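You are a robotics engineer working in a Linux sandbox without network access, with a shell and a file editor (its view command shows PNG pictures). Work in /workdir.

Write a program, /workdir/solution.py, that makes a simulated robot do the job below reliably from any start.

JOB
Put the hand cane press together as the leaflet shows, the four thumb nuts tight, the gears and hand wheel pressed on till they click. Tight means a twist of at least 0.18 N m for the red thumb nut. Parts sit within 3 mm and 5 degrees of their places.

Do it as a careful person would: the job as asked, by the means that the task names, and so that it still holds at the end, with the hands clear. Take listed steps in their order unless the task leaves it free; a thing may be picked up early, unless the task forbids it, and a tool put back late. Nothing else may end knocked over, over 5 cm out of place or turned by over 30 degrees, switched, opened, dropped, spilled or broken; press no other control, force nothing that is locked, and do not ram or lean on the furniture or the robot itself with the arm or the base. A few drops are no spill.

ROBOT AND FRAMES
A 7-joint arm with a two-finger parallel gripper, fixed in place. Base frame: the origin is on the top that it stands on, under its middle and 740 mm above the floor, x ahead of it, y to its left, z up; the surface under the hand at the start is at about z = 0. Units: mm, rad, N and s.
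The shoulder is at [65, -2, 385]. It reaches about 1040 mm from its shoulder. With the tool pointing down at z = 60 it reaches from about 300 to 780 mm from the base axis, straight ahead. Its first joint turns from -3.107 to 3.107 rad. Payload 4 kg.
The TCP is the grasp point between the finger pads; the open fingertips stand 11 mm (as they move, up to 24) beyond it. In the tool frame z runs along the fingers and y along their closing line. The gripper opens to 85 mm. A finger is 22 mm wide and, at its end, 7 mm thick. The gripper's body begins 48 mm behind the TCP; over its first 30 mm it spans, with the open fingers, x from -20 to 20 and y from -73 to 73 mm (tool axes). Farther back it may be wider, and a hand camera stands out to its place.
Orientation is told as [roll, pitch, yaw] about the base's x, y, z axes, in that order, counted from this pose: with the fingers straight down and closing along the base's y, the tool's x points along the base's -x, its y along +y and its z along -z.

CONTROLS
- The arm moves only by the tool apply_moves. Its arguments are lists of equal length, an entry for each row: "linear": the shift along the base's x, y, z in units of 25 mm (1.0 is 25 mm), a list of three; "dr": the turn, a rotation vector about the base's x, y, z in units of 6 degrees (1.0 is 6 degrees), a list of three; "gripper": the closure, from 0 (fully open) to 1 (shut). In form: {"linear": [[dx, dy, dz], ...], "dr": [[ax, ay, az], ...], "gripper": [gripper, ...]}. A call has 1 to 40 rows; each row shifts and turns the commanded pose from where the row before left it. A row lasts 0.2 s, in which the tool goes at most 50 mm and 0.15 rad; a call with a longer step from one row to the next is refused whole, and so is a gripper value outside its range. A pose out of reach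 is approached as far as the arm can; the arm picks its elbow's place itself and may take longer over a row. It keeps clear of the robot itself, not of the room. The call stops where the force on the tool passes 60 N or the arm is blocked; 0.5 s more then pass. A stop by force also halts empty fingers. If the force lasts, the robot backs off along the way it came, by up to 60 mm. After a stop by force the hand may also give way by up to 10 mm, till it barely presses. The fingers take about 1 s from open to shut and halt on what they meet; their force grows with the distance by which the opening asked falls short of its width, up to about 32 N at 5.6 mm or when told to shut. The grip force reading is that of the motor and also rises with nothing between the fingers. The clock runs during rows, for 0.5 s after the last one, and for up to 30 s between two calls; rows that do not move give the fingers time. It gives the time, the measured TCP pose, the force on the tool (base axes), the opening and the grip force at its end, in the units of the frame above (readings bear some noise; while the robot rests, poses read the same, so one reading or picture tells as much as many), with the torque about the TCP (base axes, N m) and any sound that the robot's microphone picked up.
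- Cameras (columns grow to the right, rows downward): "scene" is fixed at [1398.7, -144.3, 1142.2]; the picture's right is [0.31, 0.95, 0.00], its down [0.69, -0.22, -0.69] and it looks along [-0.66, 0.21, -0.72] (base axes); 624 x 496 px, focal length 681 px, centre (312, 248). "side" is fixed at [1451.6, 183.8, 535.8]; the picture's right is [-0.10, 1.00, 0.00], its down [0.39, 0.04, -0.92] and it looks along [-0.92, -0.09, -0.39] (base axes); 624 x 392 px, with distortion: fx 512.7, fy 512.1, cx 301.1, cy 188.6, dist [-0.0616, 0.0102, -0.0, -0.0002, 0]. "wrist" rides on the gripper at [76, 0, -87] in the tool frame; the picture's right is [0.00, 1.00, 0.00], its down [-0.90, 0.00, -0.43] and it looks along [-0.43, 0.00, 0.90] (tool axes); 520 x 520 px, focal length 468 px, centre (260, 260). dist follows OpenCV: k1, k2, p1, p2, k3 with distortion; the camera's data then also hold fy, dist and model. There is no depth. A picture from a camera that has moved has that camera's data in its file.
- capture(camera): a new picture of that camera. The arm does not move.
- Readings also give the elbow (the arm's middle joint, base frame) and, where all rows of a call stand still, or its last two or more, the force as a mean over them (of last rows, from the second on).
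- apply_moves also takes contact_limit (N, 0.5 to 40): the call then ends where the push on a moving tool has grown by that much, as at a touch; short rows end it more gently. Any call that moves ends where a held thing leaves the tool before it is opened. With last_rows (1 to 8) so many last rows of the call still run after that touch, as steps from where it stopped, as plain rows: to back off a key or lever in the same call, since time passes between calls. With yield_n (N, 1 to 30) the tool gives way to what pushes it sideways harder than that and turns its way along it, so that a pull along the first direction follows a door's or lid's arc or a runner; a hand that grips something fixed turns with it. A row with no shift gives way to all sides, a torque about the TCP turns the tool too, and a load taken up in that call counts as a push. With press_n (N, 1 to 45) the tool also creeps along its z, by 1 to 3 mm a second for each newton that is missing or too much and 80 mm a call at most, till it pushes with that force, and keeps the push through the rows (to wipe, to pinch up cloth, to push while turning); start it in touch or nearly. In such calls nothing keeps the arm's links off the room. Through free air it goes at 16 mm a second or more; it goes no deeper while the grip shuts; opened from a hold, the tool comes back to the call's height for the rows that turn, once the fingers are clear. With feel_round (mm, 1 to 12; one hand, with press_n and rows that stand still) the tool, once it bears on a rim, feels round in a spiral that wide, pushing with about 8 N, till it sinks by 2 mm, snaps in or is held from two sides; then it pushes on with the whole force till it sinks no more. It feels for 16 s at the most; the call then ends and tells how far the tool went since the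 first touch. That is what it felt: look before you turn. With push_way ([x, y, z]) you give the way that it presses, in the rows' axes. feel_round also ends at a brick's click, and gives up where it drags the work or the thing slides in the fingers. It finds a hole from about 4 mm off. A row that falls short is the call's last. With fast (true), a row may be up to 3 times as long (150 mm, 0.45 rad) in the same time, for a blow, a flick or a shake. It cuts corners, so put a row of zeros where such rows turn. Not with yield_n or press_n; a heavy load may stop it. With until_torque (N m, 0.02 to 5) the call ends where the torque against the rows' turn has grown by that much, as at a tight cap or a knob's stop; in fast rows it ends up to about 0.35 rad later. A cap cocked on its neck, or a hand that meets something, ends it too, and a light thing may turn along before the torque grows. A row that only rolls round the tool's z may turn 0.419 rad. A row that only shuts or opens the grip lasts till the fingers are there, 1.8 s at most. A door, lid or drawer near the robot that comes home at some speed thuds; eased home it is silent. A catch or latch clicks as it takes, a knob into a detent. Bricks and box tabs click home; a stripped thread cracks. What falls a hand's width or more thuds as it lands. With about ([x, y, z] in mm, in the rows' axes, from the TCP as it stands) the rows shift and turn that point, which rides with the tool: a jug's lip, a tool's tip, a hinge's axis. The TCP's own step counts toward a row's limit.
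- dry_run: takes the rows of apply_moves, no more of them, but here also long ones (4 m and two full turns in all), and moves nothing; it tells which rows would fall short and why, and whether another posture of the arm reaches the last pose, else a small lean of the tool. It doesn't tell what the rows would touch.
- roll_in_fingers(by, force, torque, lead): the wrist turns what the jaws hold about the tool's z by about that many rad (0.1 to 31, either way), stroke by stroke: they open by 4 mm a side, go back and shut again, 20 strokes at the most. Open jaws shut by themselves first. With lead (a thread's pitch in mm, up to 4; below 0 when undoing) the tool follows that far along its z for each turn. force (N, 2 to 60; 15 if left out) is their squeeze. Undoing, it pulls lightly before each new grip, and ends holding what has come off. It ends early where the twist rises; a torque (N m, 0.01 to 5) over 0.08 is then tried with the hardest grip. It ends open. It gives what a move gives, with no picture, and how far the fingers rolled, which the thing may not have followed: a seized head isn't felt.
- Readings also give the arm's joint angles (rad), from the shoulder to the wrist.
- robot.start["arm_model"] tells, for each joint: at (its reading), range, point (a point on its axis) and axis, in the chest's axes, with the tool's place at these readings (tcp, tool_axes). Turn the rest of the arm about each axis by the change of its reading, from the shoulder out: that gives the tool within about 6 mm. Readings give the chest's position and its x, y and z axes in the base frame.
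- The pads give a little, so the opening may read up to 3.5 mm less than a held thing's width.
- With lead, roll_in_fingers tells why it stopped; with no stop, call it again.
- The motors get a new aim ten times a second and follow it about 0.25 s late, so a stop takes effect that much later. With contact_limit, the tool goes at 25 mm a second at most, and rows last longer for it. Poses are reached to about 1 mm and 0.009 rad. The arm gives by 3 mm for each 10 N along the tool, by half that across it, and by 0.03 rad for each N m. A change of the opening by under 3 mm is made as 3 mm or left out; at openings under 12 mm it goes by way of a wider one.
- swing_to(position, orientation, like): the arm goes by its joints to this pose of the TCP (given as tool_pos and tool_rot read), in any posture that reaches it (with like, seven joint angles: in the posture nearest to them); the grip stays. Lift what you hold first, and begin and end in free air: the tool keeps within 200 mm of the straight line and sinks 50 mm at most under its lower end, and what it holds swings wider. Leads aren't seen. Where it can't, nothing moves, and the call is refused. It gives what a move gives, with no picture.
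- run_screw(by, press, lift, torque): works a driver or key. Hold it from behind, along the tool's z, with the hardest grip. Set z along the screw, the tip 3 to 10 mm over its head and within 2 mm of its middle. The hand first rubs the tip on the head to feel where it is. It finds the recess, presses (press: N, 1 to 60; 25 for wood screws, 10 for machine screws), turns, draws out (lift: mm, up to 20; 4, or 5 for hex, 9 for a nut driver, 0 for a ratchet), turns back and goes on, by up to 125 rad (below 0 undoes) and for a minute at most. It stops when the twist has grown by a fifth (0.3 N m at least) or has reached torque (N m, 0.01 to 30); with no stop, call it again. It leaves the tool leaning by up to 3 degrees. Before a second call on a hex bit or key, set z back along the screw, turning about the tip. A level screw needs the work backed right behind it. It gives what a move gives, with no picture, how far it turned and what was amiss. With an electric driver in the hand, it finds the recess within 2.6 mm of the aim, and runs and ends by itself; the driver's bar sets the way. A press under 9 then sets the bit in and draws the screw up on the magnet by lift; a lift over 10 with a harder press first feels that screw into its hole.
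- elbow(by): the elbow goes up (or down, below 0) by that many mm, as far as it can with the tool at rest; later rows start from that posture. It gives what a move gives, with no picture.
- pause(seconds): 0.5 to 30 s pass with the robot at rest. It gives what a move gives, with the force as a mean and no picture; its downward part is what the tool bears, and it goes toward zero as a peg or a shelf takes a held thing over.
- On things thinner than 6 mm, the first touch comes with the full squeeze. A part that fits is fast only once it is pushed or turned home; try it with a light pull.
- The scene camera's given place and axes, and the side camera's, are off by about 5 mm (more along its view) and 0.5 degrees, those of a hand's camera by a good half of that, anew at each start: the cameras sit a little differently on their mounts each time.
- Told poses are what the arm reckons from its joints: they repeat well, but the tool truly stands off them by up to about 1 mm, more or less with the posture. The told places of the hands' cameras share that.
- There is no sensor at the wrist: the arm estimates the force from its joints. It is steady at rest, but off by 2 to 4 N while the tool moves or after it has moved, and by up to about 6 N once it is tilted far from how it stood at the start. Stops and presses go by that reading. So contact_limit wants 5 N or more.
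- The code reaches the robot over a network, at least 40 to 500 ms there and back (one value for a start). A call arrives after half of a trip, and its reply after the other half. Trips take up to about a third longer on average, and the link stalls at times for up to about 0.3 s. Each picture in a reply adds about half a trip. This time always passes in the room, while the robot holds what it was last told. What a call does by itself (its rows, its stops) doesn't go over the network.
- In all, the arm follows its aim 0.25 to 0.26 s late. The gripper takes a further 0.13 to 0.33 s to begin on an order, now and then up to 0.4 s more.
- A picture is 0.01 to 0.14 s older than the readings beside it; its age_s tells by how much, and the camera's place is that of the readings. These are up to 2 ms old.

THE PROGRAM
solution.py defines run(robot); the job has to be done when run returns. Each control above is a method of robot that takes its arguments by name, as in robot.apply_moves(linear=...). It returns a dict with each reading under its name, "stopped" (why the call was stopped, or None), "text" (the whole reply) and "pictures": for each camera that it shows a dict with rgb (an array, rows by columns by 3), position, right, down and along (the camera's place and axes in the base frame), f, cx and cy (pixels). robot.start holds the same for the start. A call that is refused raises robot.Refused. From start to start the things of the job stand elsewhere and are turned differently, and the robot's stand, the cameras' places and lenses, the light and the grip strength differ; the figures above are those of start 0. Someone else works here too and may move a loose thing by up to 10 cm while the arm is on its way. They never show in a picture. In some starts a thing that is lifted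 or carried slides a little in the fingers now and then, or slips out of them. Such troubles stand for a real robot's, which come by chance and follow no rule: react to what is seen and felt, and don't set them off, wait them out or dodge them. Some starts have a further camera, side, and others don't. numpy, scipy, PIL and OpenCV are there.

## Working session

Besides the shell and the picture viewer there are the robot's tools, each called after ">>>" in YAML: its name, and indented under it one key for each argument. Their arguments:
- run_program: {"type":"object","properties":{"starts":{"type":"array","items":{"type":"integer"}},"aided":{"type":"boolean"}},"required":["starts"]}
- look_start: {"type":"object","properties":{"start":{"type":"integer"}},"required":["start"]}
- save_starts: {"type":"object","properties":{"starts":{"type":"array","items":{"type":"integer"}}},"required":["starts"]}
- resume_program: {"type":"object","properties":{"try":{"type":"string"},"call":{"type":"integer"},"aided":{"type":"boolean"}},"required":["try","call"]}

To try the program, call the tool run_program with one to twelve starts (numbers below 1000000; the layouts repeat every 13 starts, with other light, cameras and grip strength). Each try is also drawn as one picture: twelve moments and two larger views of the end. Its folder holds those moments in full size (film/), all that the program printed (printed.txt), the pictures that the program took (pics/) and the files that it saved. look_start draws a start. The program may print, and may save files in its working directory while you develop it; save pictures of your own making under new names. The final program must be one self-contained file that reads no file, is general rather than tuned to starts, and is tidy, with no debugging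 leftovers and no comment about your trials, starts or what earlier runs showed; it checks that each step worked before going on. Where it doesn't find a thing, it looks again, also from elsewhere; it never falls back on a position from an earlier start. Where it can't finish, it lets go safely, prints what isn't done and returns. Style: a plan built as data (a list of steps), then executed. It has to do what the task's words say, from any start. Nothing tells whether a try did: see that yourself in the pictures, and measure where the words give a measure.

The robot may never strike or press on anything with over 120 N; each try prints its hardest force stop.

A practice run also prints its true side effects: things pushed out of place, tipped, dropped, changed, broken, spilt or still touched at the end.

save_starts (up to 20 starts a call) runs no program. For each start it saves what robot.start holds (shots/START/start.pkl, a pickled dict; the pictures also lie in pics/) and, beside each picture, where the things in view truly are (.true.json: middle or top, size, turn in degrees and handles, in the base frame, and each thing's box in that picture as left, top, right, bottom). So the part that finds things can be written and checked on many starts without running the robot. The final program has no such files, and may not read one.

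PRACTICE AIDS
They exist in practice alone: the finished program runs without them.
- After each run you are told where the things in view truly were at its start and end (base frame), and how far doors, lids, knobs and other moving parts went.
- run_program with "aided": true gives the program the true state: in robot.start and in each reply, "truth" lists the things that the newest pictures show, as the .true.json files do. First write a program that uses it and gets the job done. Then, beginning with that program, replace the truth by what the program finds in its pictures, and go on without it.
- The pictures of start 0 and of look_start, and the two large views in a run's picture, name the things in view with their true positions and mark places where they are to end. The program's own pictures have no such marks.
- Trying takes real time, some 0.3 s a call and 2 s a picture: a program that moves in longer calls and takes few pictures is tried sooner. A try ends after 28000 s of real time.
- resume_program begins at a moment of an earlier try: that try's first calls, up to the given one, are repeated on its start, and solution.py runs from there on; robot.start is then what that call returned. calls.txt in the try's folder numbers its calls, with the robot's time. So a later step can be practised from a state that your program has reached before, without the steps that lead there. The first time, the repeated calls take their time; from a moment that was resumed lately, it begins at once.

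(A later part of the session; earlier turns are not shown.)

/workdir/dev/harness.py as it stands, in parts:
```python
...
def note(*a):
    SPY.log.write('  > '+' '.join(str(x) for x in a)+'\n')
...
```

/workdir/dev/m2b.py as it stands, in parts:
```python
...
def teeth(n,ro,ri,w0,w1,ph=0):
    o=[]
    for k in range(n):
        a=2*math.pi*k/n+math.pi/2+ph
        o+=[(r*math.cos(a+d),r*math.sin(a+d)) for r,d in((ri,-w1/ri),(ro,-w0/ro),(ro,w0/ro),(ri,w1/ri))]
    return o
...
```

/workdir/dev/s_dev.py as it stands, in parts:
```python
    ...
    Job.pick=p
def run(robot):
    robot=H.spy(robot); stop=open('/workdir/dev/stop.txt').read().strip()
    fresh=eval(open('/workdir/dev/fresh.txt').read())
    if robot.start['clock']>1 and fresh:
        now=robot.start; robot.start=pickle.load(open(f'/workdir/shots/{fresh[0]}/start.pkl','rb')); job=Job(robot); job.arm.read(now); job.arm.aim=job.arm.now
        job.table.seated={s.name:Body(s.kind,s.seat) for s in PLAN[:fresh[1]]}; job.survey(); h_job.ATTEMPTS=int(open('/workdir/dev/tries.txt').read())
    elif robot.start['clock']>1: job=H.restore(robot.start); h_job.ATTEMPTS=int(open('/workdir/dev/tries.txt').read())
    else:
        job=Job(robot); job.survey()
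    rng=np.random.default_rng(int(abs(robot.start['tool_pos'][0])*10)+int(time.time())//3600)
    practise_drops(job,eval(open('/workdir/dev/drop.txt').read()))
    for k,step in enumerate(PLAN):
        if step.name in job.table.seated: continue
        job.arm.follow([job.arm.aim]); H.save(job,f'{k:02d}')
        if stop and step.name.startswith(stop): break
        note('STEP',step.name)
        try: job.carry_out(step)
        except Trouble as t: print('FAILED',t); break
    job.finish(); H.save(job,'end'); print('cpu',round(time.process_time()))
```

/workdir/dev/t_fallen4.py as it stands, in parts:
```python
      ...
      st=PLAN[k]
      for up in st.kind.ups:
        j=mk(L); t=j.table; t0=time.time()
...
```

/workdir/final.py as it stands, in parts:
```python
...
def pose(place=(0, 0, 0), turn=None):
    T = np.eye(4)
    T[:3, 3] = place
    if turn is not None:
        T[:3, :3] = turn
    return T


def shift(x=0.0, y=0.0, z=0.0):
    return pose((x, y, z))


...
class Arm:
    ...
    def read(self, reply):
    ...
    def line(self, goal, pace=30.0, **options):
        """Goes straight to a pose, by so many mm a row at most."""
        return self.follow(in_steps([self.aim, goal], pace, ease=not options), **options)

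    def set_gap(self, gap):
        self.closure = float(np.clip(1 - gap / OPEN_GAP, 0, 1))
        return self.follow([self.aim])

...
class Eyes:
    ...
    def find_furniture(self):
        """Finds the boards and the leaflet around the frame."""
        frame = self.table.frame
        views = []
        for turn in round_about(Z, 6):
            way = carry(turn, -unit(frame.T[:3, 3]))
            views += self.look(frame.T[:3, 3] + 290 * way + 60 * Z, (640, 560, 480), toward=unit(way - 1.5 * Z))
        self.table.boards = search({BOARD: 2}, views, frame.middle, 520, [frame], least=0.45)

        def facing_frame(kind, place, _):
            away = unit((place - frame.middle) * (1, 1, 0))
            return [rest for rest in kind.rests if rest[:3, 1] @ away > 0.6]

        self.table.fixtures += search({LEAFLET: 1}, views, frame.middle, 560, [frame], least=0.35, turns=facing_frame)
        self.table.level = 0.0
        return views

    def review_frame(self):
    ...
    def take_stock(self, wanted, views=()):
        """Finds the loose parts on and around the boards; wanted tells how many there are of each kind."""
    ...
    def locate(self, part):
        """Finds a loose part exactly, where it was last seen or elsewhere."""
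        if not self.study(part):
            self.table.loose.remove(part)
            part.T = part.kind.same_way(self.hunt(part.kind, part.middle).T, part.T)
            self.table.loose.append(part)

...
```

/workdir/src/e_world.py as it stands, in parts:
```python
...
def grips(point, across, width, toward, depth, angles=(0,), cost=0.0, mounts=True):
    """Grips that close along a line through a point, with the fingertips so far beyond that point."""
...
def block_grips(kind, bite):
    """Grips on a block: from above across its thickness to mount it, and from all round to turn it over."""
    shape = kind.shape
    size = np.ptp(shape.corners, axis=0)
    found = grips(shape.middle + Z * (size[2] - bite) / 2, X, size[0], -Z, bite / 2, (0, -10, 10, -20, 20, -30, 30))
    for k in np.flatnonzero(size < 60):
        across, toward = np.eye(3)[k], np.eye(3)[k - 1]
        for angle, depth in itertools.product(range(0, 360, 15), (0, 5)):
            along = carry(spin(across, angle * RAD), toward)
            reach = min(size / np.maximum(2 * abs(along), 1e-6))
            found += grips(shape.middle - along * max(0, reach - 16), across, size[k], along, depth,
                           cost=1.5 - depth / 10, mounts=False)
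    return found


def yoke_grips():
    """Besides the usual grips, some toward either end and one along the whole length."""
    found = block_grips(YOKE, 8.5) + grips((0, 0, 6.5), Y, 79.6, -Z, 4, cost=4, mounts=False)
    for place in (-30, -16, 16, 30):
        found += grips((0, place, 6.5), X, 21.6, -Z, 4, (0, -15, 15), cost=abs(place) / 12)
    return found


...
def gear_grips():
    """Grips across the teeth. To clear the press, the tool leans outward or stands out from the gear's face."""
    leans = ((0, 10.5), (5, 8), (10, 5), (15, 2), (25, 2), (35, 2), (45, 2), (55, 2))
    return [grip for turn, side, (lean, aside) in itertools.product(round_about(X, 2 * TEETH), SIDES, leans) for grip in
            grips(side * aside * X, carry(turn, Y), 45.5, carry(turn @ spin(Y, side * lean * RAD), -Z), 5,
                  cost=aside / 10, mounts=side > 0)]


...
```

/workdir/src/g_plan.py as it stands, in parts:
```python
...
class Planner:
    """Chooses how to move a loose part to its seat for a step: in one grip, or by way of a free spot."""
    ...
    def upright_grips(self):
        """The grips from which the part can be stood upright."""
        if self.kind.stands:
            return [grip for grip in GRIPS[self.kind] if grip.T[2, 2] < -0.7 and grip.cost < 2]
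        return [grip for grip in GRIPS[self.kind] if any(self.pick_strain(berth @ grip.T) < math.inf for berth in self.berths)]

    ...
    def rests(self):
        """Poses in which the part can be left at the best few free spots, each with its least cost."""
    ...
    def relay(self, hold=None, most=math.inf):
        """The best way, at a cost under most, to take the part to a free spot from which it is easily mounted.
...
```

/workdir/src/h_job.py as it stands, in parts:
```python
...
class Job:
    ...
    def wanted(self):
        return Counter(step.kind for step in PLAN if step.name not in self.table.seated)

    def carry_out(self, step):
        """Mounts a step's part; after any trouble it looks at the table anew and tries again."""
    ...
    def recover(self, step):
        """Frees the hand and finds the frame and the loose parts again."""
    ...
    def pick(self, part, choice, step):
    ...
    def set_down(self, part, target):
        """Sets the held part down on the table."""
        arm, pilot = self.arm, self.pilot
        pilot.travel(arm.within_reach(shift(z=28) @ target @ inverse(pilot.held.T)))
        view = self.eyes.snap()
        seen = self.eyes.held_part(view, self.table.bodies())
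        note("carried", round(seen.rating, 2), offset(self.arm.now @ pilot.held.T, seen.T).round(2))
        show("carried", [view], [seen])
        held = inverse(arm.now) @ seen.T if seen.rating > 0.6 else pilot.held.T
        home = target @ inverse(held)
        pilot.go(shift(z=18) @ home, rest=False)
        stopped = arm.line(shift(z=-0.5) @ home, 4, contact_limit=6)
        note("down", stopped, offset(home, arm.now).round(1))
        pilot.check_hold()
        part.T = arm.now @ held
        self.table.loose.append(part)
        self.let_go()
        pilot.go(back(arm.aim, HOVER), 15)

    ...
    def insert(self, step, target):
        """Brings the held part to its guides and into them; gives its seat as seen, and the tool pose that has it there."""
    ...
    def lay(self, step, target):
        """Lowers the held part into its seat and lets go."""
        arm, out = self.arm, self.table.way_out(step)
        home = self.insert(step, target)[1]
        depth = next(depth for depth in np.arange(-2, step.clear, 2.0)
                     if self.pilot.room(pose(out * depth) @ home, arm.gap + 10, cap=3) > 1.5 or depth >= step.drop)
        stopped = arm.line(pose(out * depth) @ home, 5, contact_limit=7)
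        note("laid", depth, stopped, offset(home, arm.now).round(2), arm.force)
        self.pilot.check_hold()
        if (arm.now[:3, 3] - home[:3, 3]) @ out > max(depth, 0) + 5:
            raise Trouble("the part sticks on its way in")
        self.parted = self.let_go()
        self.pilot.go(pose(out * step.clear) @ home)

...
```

```bash
cd /workdir; grep -n "PRACTICE\|TROUBLE\|STEP" runs/037_start42/log.txt | head -22 | cut -c1-110; sed -n '/STEP white spacer bearing on the far/,/STEP fluted/p' runs/037_start42/log.txt | grep -v "NONE'" | grep -B3 "TROUBLE\|> gripped" | grep -v "capture\|^--" | cut -c1-165 | head -40
```

```text
67:  > STEP juice pan
119:  > STEP pulp sieve
171:  > STEP bronze bearing on the drive side
196:  > PRACTICE DROP 140.83132628263678
201:  > TROUBLE the part left the fingers [ 372. -389.  176.]
299:  > STEP bronze bearing on the far side
351:  > STEP grooved roller
402:  > STEP white spacer bearing on the drive side
452:  > STEP white spacer bearing on the far side
473:  > PRACTICE DROP 107.0181779929038
478:  > TROUBLE the part left the fingers [ 358. -272.  159.]
553:  > TROUBLE the part left the fingers [700.   3.  72.]
624:  > TROUBLE the part left the fingers [722. -22.  70.]
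799:  > STEP fluted roller
847:  > STEP black pressure bearing on the drive side
895:  > STEP black pressure bearing on the far side
945:  > STEP yoke on the drive side
970:  > TROUBLE the part left the fingers [ 502. -184.  257.]
1065:  > STEP yoke on the far side
1113:  > STEP thumb nut 1
1178:  > STEP thumb nut 2
1242:  > STEP thumb nut 3
#342 t853.2 apply_moves 2  p[357.8, -272.1, 80.0] f[-0.9, 0.2, 0.8] gap40.0/0.1 J-0.026,-0.094  
#343 t854.6 apply_moves 4 {'contact_limit': 9} p[358.2, -272.5, 60.3] f[-1.9, 1.4, 0.1] gap40.0/0.1 J-0.021,-0.094  
#344 t856.0 apply_moves 1  p[358.3, -272.5, 60.2] f[-1.6, 1.6, 0.0] gap22.1/38.2 J-0.021,-0.094  {'mean force': [-1.74, 1.39, 0.16]}
  > gripped 22.1 21.8 [ 0.39 -0.55  0.54 -0.   -0.    0.  ]
#347 t860.4 apply_moves 1  p[357.8, -272.5, 158.8] f[-0.7, -1.2, -3.4] gap34.4/0.0 J-0.065,-0.106  {'mean force': [-0.6, -0.94, -3.7], 'heard': 'thud'}
#348 t861.6 apply_moves 3  p[357.8, -272.5, 158.8] f[-0.7, -0.6, -3.5] gap34.4/0.0 J-0.065,-0.106  {'mean force': [-0.6, -0.93, -3.56]}
#349 t863.2 apply_moves 1  p[357.8, -272.5, 158.7] f[-0.7, -0.8, -3.5] gap0.0/28.0 J-0.065,-0.106  {'mean force': [-0.6, -0.92, -3.57]}
  > TROUBLE the part left the fingers [ 358. -272.  159.]
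#399 t1006.8 apply_moves 2  p[351.2, -267.3, 62.6] f[-0.1, -2.0, 0.9] gap40.0/0.1 J0.009,-0.017  
#400 t1008.4 apply_moves 5 {'contact_limit': 9} p[341.4, -257.2, 48.2] f[-0.4, -0.4, 1.9] gap40.0/0.0 J0.009,-0.016  
#401 t1010.2 apply_moves 1  p[341.4, -257.2, 48.2] f[-0.4, -0.7, 2.0] gap22.1/37.8 J0.009,-0.016  {'mean force': [-0.43, -0.57, 2.06]}
  > gripped 22.1 21.8 [-0.08  0.37 -0.09  0.    0.    0.  ]
#405 t1023.0 apply_moves 6  p[699.6, 2.9, 71.8] f[-1.3, 2.1, -1.1] gap0.0/19.3 J0.08,-2.21 stopped in row 6: the held thing left the tool; the commanded pose is now 
#406 t1025.1 pause  {'seconds': 1.5} p[699.6, 2.9, 71.8] f[-1.3, 2.2, -0.7] gap0.0/30.6 J0.08,-2.21  {'mean force': [-1.22, 2.32, -0.76]}
    
  > TROUBLE the part left the fingers [700.   3.  72.]
#455 t1202.8 apply_moves 2  p[722.1, -22.7, 47.9] f[-0.8, -0.5, -0.3] gap64.3/0.1 J-0.012,0.744  
#456 t1204.2 apply_moves 4 {'contact_limit': 9} p[722.2, -21.8, 28.2] f[-0.1, 2.4, 0.0] gap64.3/0.1 J-0.012,0.742  
#457 t1206.3 apply_moves 1  p[722.1, -21.8, 28.3] f[-0.3, 2.8, 0.4] gap46.1/36.8 J-0.012,0.742  {'mean force': [-0.23, 2.67, 0.25]}
  > gripped 46.1 46.0 [-0.13 -0.28 -0.02 -0.   -0.    0.  ]
#458 t1207.6 apply_moves 6  p[722.0, -21.9, 69.8] f[-1.5, 0.7, -0.1] gap34.7/1.2 J-0.016,0.742 stopped in row 5: the held thing left the tool; the commanded pose is 
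#459 t1209.7 pause  {'seconds': 1.5} p[722.1, -21.8, 69.6] f[-1.8, -0.4, -1.7] gap0.0/30.1 J-0.016,0.74  {'mean force': [-1.52, -0.15, -1.57]}
    
  > TROUBLE the part left the fingers [722. -22.  70.]
#545 t1538.1 apply_moves 2  p[715.1, -17.3, 44.2] f[-1.9, 2.1, 0.3] gap56.3/0.2 J0.117,1.375  
#546 t1539.7 apply_moves 5 {'contact_limit': 9} p[722.4, -23.6, 26.7] f[-2.0, 2.6, -1.3] gap56.3/0.0 J0.12,1.375  
#547 t1541.6 apply_moves 1  p[721.9, -24.0, 26.6] f[-3.0, 3.7, -1.2] gap38.1/36.3 J0.12,1.374  {'mean force': [-2.97, 3.8, -1.0]}
  > gripped 38.1 37.7 [ 0.45 -0.32  0.07 -0.   -0.    0.  ]
#572 t1599.7 apply_moves 2  p[707.3, -20.2, 72.5] f[-0.9, 2.8, -1.1] gap39.7/0.0 J0.014,0.305  
#573 t1601.1 apply_moves 4 {'contact_limit': 9} p[706.5, -20.1, 51.7] f[-1.2, 2.1, -0.5] gap39.7/0.0 J0.014,0.305  
#574 t1602.5 apply_moves 1  p[707.1, -20.1, 53.1] f[-0.7, 1.6, -0.3] gap22.1/38.1 J0.014,0.305  {'mean force': [-0.77, 1.63, -0.56]}
  > gripped 22.1 21.8 [-0.24  0.14 -0.84 -0.   -0.   -0.  ]
```

```bash
cd /workdir/dev; export OMP_NUM_THREADS=1; (timeout 330 python3 t_fallen4.py 2,5,8,10,16,4 8 1 > /tmp/o2 2>&1 & timeout 330 python3 t_fallen4.py 2,5,8,10,16,7,0,1 3 12; wait; cat /tmp/o2) | tr -s ' '
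```

```text
3 bronze [0. 0. 1.] [ 443. -479. 9.] 0.3 0s
3 bronze [1. 0. 0.] [ 362. -406. 18.] R[5:45,45 90>0] 0.3 3s
3 bronze [0. 1. 0.] [ 292. -401. 18.] R[3:45,45 90>0] 0.3 2s
3 bronze [-0. -0. -1.] [ 488. -381. 9.] R[24:30,60 180>90] R[3:45,45 90>0] 0.3 4s
3 white [0. 0. 1.] [ 400. -349. 30.] 0.3 0s
3 white [1. 0. 0.] [ 400. -286. 18.] inf 1s
3 white [0. 1. 0.] [ 444. -355. 26.] R[3:30,60 90>0] 0.3 1s
3 black [0. 0. 1.] [ 503. -268. 26.] 0.1 0s
3 black [1. 0. 0.] [ 461. -265. 18.] R[21:0,0 90>90] R[3:45,45 90>0] 0.1 20s
3 black [0. 1. 0.] [ 422. -300. 26.] 4.7 0s
3 black [-0. -0. -1.] [ 418. -297. 26.] R[23:30,60 180>90] 4.7 10s
3 yoke o [0. 0. 1.] [ 502. -216. 12.] 0.6 0s
3 yoke o [1. 0. 0.] [ 463. -253. 18.] R[27:15,15 90>90] R[27:15,15 90>90] R[27:15,15 90>90] R[27:15,15 90>90] R[27:15,15 90>90] inf 54s
3 brass [0. 0. 1.] [730. 167. 31.] 6.2 1s
3 brass [ 0. -0.2 1. ] [699. 138. 31.] 4.8 1s
3 brass [1. 0. 0.] [644. 142. 13.] R[5:35,55 90>0] 0.8 40s
3 fluted [0. 0. 1.] [618. 281. 27.] 0.1 0s
3 juice [0. 0. 1.] [ 219. -274. 15.] 3.3 0s
3 pulp s [0. 0. 1.] [ 363. -123. 17.] 4.2 0s
12 bronze [0. 0. 1.] [ 300. -257. 17.] R[1:10,10 0>0] 0.3 1s
12 bronze [1. 0. 0.] [ 326. -247. 18.] R[23:60,30 90>90] R[3:30,60 90>0] 0.3 6s
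12 bronze [0. 1. 0.] [ 279. -349. 18.] R[3:30,60 90>0] 0.3 1s
12 bronze [-0. -0. -1.] [ 299. -272. 17.] R[28:30,60 180>90] R[3:30,60 90>0] 0.3 7s
12 white [0. 0. 1.] [ 414. -273. 22.] 2.0 0s
12 white [1. 0. 0.] [ 408. -254. 18.] R[22:30,30 90>90] R[3:30,60 90>0] 0.4 10s
12 white [0. 1. 0.] [ 438. -293. 18.] R[5:60,30 90>0] 0.4 2s
12 black [0. 0. 1.] [ 332. -221. 26.] 1.6 0s
12 black [1. 0. 0.] [ 375. -249. 18.] R[2:30,60 90>0] 0.1 1s
12 black [0. 1. 0.] [ 457. -189. 26.] 4.9 0s
12 black [-0. -0. -1.] [ 413. -220. 26.] R[24:30,60 180>90] R[2:45,45 90>0] 0.1 11s
12 yoke o [0. 0. 1.] [ 520. -151. 12.] 0.6 0s
12 yoke o [1. 0. 0.] [ 481. -118. 18.] R[27:15,15 90>90] R[27:15,15 90>90] R[27:15,15 90>90] R[27:15,15 90>90] R[27:15,15 90>90] inf 76s
12 brass [0. 0. 1.] [596. 178. 27.] 5.2 2s
12 brass [ 0. -0.2 1. ] [621. 197. 31.] 4.1 1s
12 brass [1. 0. 0.] [690. 128. 13.] inf 2s
12 fluted [0. 0. 1.] [565. 393. 27.] 0.0 0s
12 juice [0. 0. 1.] [ 215. -154. 15.] inf 0s
12 pulp s [0. 0. 1.] [281. 10. 17.] 6.0 2s
8 bronze [0. 0. 1.] [429. 49. 17.] R[1:15,15 0>0] 0.3 1s
8 bronze [1. 0. 0.] [513. 35. 18.] R[5:45,45 90>0] 0.3 3s
8 bronze [0. 1. 0.] [475. 22. 26.] R[21:15,15 90>90] R[4:45,45 90>0] 0.3 16s
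8 bronze [-0. -0. -1.] [458. 10. 17.] R[27:30,60 180>90] R[4:45,45 90>0] 0.3 10s
8 white [0. 0. 1.] [ 475. -110. 22.] 0.9 0s
8 white [1. 0. 0.] [ 424. -144. 10.] R[3:45,45 90>0] 0.3 1s
8 white [0. 1. 0.] [531. -46. 18.] R[3:45,45 90>0] 0.3 1s
8 black [0. 0. 1.] [530. 90. 17.] 0.1 0s
8 black [1. 0. 0.] [438. 64. 18.] R[4:45,45 90>0] 0.1 3s
8 black [0. 1. 0.] [489. 161. 26.] R[4:30,60 90>0] 0.7 2s
8 black [-0. -0. -1.] [443. 115. 26.] R[23:30,60 180>90] R[3:45,45 90>0] 0.1 13s
8 yoke o [0. 0. 1.] [495. 236. 12.] 0.6 0s
8 yoke o [1. 0. 0.] [506. 258. 10.] R[29:15,15 90>90] R[27:15,15 90>90] R[27:15,15 90>90] R[27:15,15 90>90] R[27:15,15 90>90] inf 66s
8 brass [0. 0. 1.] [369. 527. 23.] 3.9 1s
8 brass [ 0. -0.2 1. ] [454. 617. 31.] 6.5 1s
8 brass [1. 0. 0.] [383. 542. 13.] inf 1s
8 groove [0. 0. 1.] [331. 739. 29.] 1.3 0s
1 bronze [0. 0. 1.] [ -34. -391. 17.] 2.9 0s
1 bronze [1. 0. 0.] [ -82. -390. 18.] R[11:30,60 90>0] 0.9 1s
1 bronze [0. 1. 0.] [ -72. -392. 26.] R[5:30,60 90>0] 0.9 8s
1 bronze [-0. -0. -1.] [ -36. -419. 17.] R[23:45,45 180>90] R[4:45,45 90>0] 0.9 11s
1 white [0. 0. 1.] [ -17. -426. 30.] 1.2 0s
1 white [1. 0. 0.] [ -30. -409. 18.] R[8:60,30 90>0] 0.7 1s
1 white [0. 1. 0.] [ 12. -394. 26.] R[3:30,60 90>0] 0.7 1s
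1 black [0. 0. 1.] [ -31. -487. 22.] 0.1 0s
1 black [1. 0. 0.] [ 33. -423. 18.] R[3:30,60 90>0] 0.1 1s
1 black [0. 1. 0.] [ 86. -421. 26.] R[21:15,15 90>90] R[2:45,45 90>0] 0.1 17s
1 black [-0. -0. -1.] [ 70. -417. 26.] R[22:45,45 180>90] R[2:45,45 90>0] 0.1 14s
1 yoke o [0. 0. 1.] [ 183. -409. 12.] 1.5 0s
1 yoke o [1. 0. 0.] [ 149. -348. 18.] inf 0s
1 brass [0. 0. 1.] [ 580. -325. 31.] 4.0 1s
1 brass [ 0. -0.2 1. ] [ 514. -363. 31.] 5.8 1s
1 brass [1. 0. 0.] [ 491. -316. 13.] R[8:35,57 90>0] 3.4 54s
1 groove [0. 0. 1.] [ 701. -292. 29.] inf 2s
```

```bash
cd /workdir; python3 - <<'E'
p='src/e_world.py'; s=open(p).read()
s=s.replace('''    for k in np.flatnonzero(size < 60):
''','''    for k in range(3):
''')
s=s.replace('''                           cost=1.5 - depth / 10, mounts=False)
''','''                           cost=1.5 - depth / 10 + 2.5 * (size[k] > 60), mounts=False)
''')
s=s.replace("itertools.product(range(0, 360, 15), (0, 5)):","itertools.product(range(0, 360, 15), (0, 5) if size.min() > 15 else (-4, 0, 4)):")
s=s.replace('''    """Besides the usual grips, some toward either end and one along the whole length."""
    found = block_grips(YOKE, 8.5) + grips((0, 0, 6.5), Y, 79.6, -Z, 4, cost=4, mounts=False)
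''','''    """Besides the usual grips, some toward either end."""
    found = block_grips(YOKE, 8.5)
''')
s=s.replace('''    """Grips across the teeth. To clear the press, the tool leans outward or stands out from the gear's face."""
    leans = ((0, 10.5), (5, 8), (10, 5), (15, 2), (25, 2), (35, 2), (45, 2), (55, 2))
''','''    """Grips across the teeth. To clear the press or the table, the tool leans outward or stands out from the gear's face."""
    leans = ((0, 10.5), (5, 8), (10, 5), (15, 2), (25, 2), (35, 2), (45, 2), (45, 8.5), (58, 7), (85, 3))
''')
open(p,'w').write(s)
E
cd dev; sed -i 's/      for up in st.kind.ups:/      for up in (st.kind.ups if not os.environ.get("LAST") else st.kind.ups[-1:]*2):/' t_fallen4.py; export OMP_NUM_THREADS=1 LAST=1; (timeout 280 python3 t_fallen4.py 10,16 8 1 > /tmp/o2 2>&1 & timeout 280 python3 t_fallen4.py 10,16 3 12; wait; cat /tmp/o2) | tr -s ' '
```

```text
3 yoke o [1. 0. 0.] [ 549. -306. 10.] R[28:15,15 90>90] R[28:15,15 90>90] R[10:45,45 90>0] 1.1 23s
3 yoke o [1. 0. 0.] [ 468. -236. 18.] R[10:45,45 90>0] 1.1 7s
3 brass [1. 0. 0.] [661. 110. 13.] 2.5 1s
3 brass [1. 0. 0.] [848. 126. 13.] 2.5 1s
12 yoke o [1. 0. 0.] [ 497. -106. 10.] R[13:45,45 90>0] 3.2 11s
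12 yoke o [1. 0. 0.] [524. -86. 10.] R[9:45,45 90>0] 3.2 14s
12 brass [1. 0. 0.] [640. 143. 13.] 2.1 1s
12 brass [1. 0. 0.] [595. 194. 13.] 1.9 1s
8 yoke o [1. 0. 0.] [471. 257. 18.] R[9:45,45 90>0] 2.2 9s
8 yoke o [1. 0. 0.] [445. 238. 18.] R[28:15,15 90>90] R[8:60,30 90>0] 2.2 20s
8 brass [1. 0. 0.] [400. 541. 13.] R[9:32,58 90>0] 3.9 23s
8 brass [1. 0. 0.] [399. 535. 5.] R[20:5,5 90>90] R[9:32,58 90>0] 3.9 32s
1 yoke o [1. 0. 0.] [ 181. -357. 18.] R[28:15,15 90>90] R[28:15,15 90>90] R[28:15,15 90>90] R[28:15,15 90>90] R[28:15,15 90>90] inf 57s
1 yoke o [1. 0. 0.] [ 157. -357. 18.] R[28:15,15 90>90] R[9:45,45 90>0] 2.2 23s
1 brass [1. 0. 0.] [ 453. -391. 5.] R[8:32,58 90>0] 3.4 16s
1 brass [1. 0. 0.] [ 544. -250. 13.] R[8:32,58 90>0] 3.4 18s
```

```bash
cd /workdir; python3 - <<'E'
p='src/g_plan.py'; s=open(p).read()
s=s.replace("if grip.T[2, 2] < -0.7 and grip.cost < 2]","if grip.T[2, 2] < -0.7 and (grip.cost < 2 or self.kind is YOKE)]")
open(p,'w').write(s)
p='dev/s_dev.py'; s=open(p).read()
s=s.replace("def run(robot):",'''def practise_lying(job,step,ups):
    """practice only: lays the step's part down in awkward ways, then forgets it."""
    t=job.table; part=next(p for p in t.loose if p.kind is step.kind)
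    for axis,want in ups:
        job.arm.set_gap(85); job.eyes.locate(part); pl=Planner(job.pilot,part,step); rests=pl.rests
        pl.rests=lambda: [(0,T) for c,T in rests() if abs(T[2,axis]-want)<0.1]; pl.onward=lambda T:0; pl.berths=[]
        r=pl.relay(); note('PRACTICE LAY',axis,want,r.cost)
        job.pick(part,r,step); job.set_down(part,r.target)
    t.loose.remove(part); job.arm.set_gap(85); job.eyes.take_stock(job.wanted())
def run(robot):''')
s=s.replace("""        try: job.carry_out(step)
""","""        try:
            ups=eval(open('/workdir/dev/lay.txt').read()).get(step.name)
            if ups: practise_lying(job,step,ups)
        except Exception as e: print('practice failed',repr(e)); job.recover(step)
        try: job.carry_out(step)
""")
open(p,'w').write(s)
E
echo "{'yoke on the far side':[(0,1)],'thumb nut 1':[(2,0),(2,-1)],'brass gear':[(0,1)]}" > dev/lay.txt; echo "{}" > dev/drop.txt; echo "black gear" > dev/stop.txt; echo 4 > dev/tries.txt; cp dev/s_dev.py solution.py; ls runs/*_start9/state_*_1[12].pkl runs/*_start35/state_*_11.pkl; grep -c . runs/030_start35/calls.txt; grep "TROUBLE" runs/030_start35/log.txt
```

```text
runs/018_start9/state_458_11.pkl
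runs/018_start9/state_492_12.pkl
runs/019_start9/state_001_12.pkl
runs/030_start35/state_469_11.pkl
895
```

```bash
cd /workdir; cmp solution.py dev/s_dev.py; cat dev/lay.txt dev/fresh.txt; touch runs/030_start35/state_469_11.pkl
```

```text
{'yoke on the far side':[(0,1)],'thumb nut 1':[(2,0),(2,-1)],'brass gear':[(0,1)]}
None
```

>>> resume_program:
  try: "030_start35"
  call: 469

```text
start 35: the program ran to its end; ended at 3036 s after 539 calls; force stops 0; side effects: none; picture: runs/038_start35/film.png
truly, at the start (base frame, mm): green cane press frame middle [578.0, 24.0, 95.0], turned -41.0 degrees; steel juice pan middle [228.0, -270.0, 19.0], turned 117.0 degrees; pulp sieve middle [355.0, -109.0, 19.0], turned 46.0 degrees; bronze bearing middle [332.0, -354.0, 18.0], turned 129.0 degrees; white spacer bearing middle [522.0, -161.0, 27.0], turned 138.0 degrees; black pressure bearing middle [348.0, -219.0, 27.0], turned -35.0 degrees; green yoke middle [413.0, -160.0, 14.0], turned 135.0 degrees; bronze bearing middle [379.0, -372.0, 18.0], turned 46.0 degrees; white spacer bearing middle [417.0, -333.0, 31.0], turned 46.0 degrees; black pressure bearing middle [455.0, -293.0, 27.0], turned 46.0 degrees; green yoke middle [541.0, -263.0, 14.0], turned -129.0 degrees; grooved short roller middle [734.0, 232.0, 30.0], turned 134.0 degrees; fluted long roller middle [688.0, 293.0, 30.0], turned 136.0 degrees; red thumb nut middle [773.0, 36.0, 16.0], turned 171.0 degrees; red thumb nut middle [846.0, 56.0, 16.0], turned -115.0 degrees; red thumb nut middle [944.0, 134.0, 11.0], turned -70.0 degrees
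truly, at the end (base frame, mm): green cane press frame middle [578.0, 24.0, 95.0], turned -41.0 degrees; steel juice pan middle [578.0, 23.0, 28.0], turned 139.0 degrees; pulp sieve middle [578.0, 24.0, 44.0], turned 138.0 degrees; bronze bearing middle [530.0, 67.0, 75.0], turned -41.0 degrees; white spacer bearing middle [530.0, 67.0, 108.0], turned -41.0 degrees; black pressure bearing middle [530.0, 67.0, 150.0], turned -41.0 degrees; green yoke middle [530.0, 66.0, 174.0], turned -41.0 degrees; bronze bearing middle [626.0, -18.0, 75.0], turned -42.0 degrees; white spacer bearing middle [626.0, -18.0, 108.0], turned 138.0 degrees; black pressure bearing middle [626.0, -18.0, 150.0], turned -42.0 degrees; green yoke middle [626.0, -18.0, 174.0], turned 138.0 degrees; grooved short roller middle [584.0, 18.0, 84.0], turned -136.0 degrees; fluted long roller middle [592.0, 12.0, 130.0], turned -134.0 degrees; red thumb nut middle [644.0, 2.0, 187.0], turned -162.0 degrees; red thumb nut middle [608.0, -38.0, 187.0], turned 91.0 degrees; red thumb nut middle [512.0, 46.0, 187.0], turned 172.0 degrees
resumed 030_start35/state_469_11.pkl
practice failed TypeError("type NoneType doesn't define __round__ method")
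not done: black gear, hand wheel
cpu 117
```

```bash
cd /workdir; d=$(ls -d runs/*_start35 | tail -1); grep "  > " $d/log.txt | grep -v "NONE'\|sight\|entry\|rolled\|register\|hover\|'board'\|> frame\|STATE\|on stud\|started" | sed 's/stopped in row.*got/STOP/' | cut -c5-130 | head -130
```

```text
STEP yoke on the far side
search [('yoke', 0.69, [405.1, -168.0, 9.4, -0.2, 0.3, 134.5])] 0.5s
PRACTICE LAY 0 1 5.833854503408343
pick 85 4.0 [-0.33  0.34 -0.88]
gripped 80.0 79.6 [ 0.4   0.46  0.02 -0.   -0.   -0.  ]
carried 1.01 [ 0.34  0.46  0.26  0.   -0.    0.  ]
down None [ 0.2 -0.  -0.2 -0.   0.   0. ]
search [('yoke', 0.97, [472.8, -233.1, 19.3, -176.7, -89.3, -103.6])] 0.8s
search [('yoke', 0.84, [479.7, -234.3, 19.3, 95.9, -89.9, -16.1])] 1.1s
choice inf 7.02
pick 85 4.4 [-0.13 -0.7  -0.71]
gripped 80.0 79.6 [-0.7  -0.02 -0.41  0.   -0.   -0.  ]
carried 0.86 [-1.5  -0.5  -0.21  0.01 -0.01 -0.  ]
down STOP [ 0.7 -0.4 -1.1 -0.   0.   0. ]
search [('yoke', 0.74, [481.9, -252.7, 8.2, 0.1, -0.1, 39.9])] 1.1s
choice 0.84 inf
pick 40 0.0 [ 0.  0. -1.]
gripped 22.1 21.6 [ 0.34 -0.14 -0.12 -0.    0.    0.  ]
entered None 13.6 lead 21
laid -2.0 None [ 0.33  0.36 -0.22  0.   -0.   -0.  ] [-0.4  0.2  1.1]
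check 0.92 [ 0.6 -0.4  0.5] 1.4 True
STEP thumb nut 1
search [('thumb nut', 1.1, [868.3, 182.1, 7.8, 0.1, 1.4, 0.1])] 0.4s
PRACTICE LAY 2 0 3.032482755952412
pick 43 1.0 [ 0.4   0.24 -0.88]
gripped 25.0 24.6 [ 0.45 -0.67 -0.04  0.   -0.    0.  ]
carried 1.13 [ 0.95  1.13 -0.6  -0.   -0.01 -0.  ]
down None [-0.5  0.1  0.3  0.  -0.  -0. ]
search [('thumb nut', 1.04, [497.0, -259.6, 19.7, -1.8, -89.4, 61.9])] 0.3s
PRACTICE LAY 2 -1 4.603758026603509
pick 43 3.0 [-0.25 -0.44 -0.86]
gripped 25.0 24.6 [ 0.57  0.07 -0.11  0.   -0.   -0.  ]
carried 1.1 [ 0.32 -0.92  1.32 -0.01 -0.01 -0.  ]
down None [-0.6  0.  -0.   0.  -0.  -0. ]
search [('thumb nut', 1.15, [493.6, -266.7, 22.5, -179.6, 0.5, 176.6])] 1.4s
search [('thumb nut', 1.1, [773.0, 36.2, 7.6, -2.1, 0.5, 1.4])] 0.4s
choice 1.86 inf
pick 43 0.0 [-0.01 -0.04 -1.  ]
gripped 25.3 24.6 [ 0.02  0.05 -0.7  -0.   -0.    0.  ]
entered None 6.0 lead 12
check 1.12 [-0.4 -0.2  0.6] 1.3 True
STEP thumb nut 2
search [('thumb nut', 1.11, [939.6, 138.3, 6.3, 13.4, -43.5, 116.6])] 0.5s
choice inf 25.81
pick 33 6.3 [ 0.52  0.44 -0.73]
gripped 25.3 26.26666666666667 [ 1.57  0.81 -0.75  0.    0.   -0.  ]
carried 0.97 [-0.41 -3.64  0.91 -0.11  0.03  0.04]
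down None [ 0.2  0.1 -1.3  0.   0.  -0. ]
search [('thumb nut', 1.08, [409.5, -349.0, 6.6, 1.0, -0.5, -2.4])] 0.4s
choice 0.19 inf
pick 43 0.0 [ 0.01  0.02 -1.  ]
gripped 25.6 24.6 [ 0.26 -0.09  0.1  -0.   -0.    0.  ]
entered STOP 6.7 lead 12
check 1.13 [0.3 0.1 0.7] 2.3 True
STEP thumb nut 3
search [('thumb nut', 1.07, [845.5, 57.0, 7.9, 0.6, 2.7, 3.4])] 0.4s
choice inf 1.86
pick 43 1.0 [ 0.45 -0.11 -0.89]
gripped 25.0 24.6 [0.22 0.38 0.12 0.   0.   0.  ]
carried 1.12 [ 0.98 -0.34 -0.45  0.   -0.02  0.  ]
down None [ 0.3  0.3 -0.1 -0.  -0.  -0. ]
search [('thumb nut', 1.04, [420.0, -341.5, 7.0, 0.4, -0.6, 1.5])] 0.4s
choice 0.37 inf
pick 43 0.0 [ 0.01 -0.   -1.  ]
gripped 25.6 24.6 [-0.09  0.13  0.28  0.    0.    0.  ]
entered None 5.8 lead 12
check 1.14 [0.2 0.  0.2] 2.6 True
STEP thumb nut 4
search [('thumb nut', 1.09, [493.2, -266.2, 22.0, -179.6, -1.0, -176.7])] 0.6s
choice inf 22.84
pick 43 1.0 [ 0.46  0.15 -0.88]
gripped 25.0 24.6 [-0.05  0.41  0.27  0.   -0.    0.  ]
carried 1.05 [-0.22  0.27  0.26 -0.   -0.    0.  ]
down None [-0.8  0.   0.2 -0.  -0.   0. ]
search [('thumb nut', 1.05, [440.2, -298.2, 19.9, -153.8, -89.5, 34.0])] 0.3s
choice inf 2.76
pick 43 1.0 [-0.36 -0.62 -0.7 ]
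gripped 25.0 24.6 [-0.28 -0.15  0.11  0.    0.    0.  ]
carried 0.98 [ 1.36  0.43 -1.86 -0.    0.    0.  ]
down None [-1.  -0.3  1.1 -0.   0.   0. ]
search [('thumb nut', 1.05, [494.9, -267.2, 6.9, 1.0, 0.2, -3.4])] 0.4s
choice 0.27 inf
pick 43 0.0 [-0.02  0.02 -1.  ]
gripped 25.0 24.6 [ 0.02  0.34  0.19 -0.   -0.   -0.  ]
entered None 5.6 lead 12
check 1.14 [0.3 0.1 0.5] 2.4 True
STEP brass gear
search [('brass gear', 1.07, [732.5, 118.4, 31.3, -0.1, -0.0, 45.1])] 1.6s
PRACTICE LAY 0 1 inf
search [('brass gear', 1.07, [732.4, 118.3, 31.5, -0.1, -0.0, 45.1])] 1.6s
choice 5.39 inf
pick 64 1.1 [ 0. -0. -1.]
gripped 44.8 45.5 [-0.   -0.07  0.39 -0.   -0.   -0.  ]
entered None 3.2 lead 12
depth 0.0 [ 3.16 -0.23  0.27  0.   -0.    0.  ]
shoved 12 -2.8 True
pulled -0.7 -2.0104861035669694
check 0.97 [ 0.3 -1.   0.2] 0.3 True
```

```bash
cd /workdir; python3 - <<'E'
p='src/h_job.py'; s=open(p).read()
for a,b in (('''        stopped = arm.line(shift(z=-0.5) @ home, 4, contact_limit=6)
        note("down", stopped, ''','''        arm.line(shift(z=-0.5) @ home, 4, contact_limit=6)
        note("down", '''),('''        stopped = arm.line(pose(out * depth) @ home, 5, contact_limit=7)
        note("laid", depth, stopped, ''','''        arm.line(pose(out * depth) @ home, 5, contact_limit=7)
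        note("laid", depth, ''')):
    assert a in s; s=s.replace(a,b)
open(p,'w').write(s)
p='src/f_eyes.py'; s=open(p).read()
a="        self.table.level = 0.0\n        return views\n"; assert a in s
s=s.replace(a,"        self.table.level = 0.0\n"); open(p,'w').write(s)
E
python3 dev/build.py && python3 -c "
import sys; sys.path.insert(0,'/workdir'); import final; print(len(final.PLAN),'steps')" && cp final.py solution.py && cp final.py dev/final_v5.py && cp -r src dev/src_v5; cmp final.py solution.py; grep -c "open(\|import harness\|truth" solution.py; md5sum solution.py
```

```text
2210 lines; longest 150
19 steps
0
61804f96cf595b1c0104b6dbcae6382e  solution.py
```

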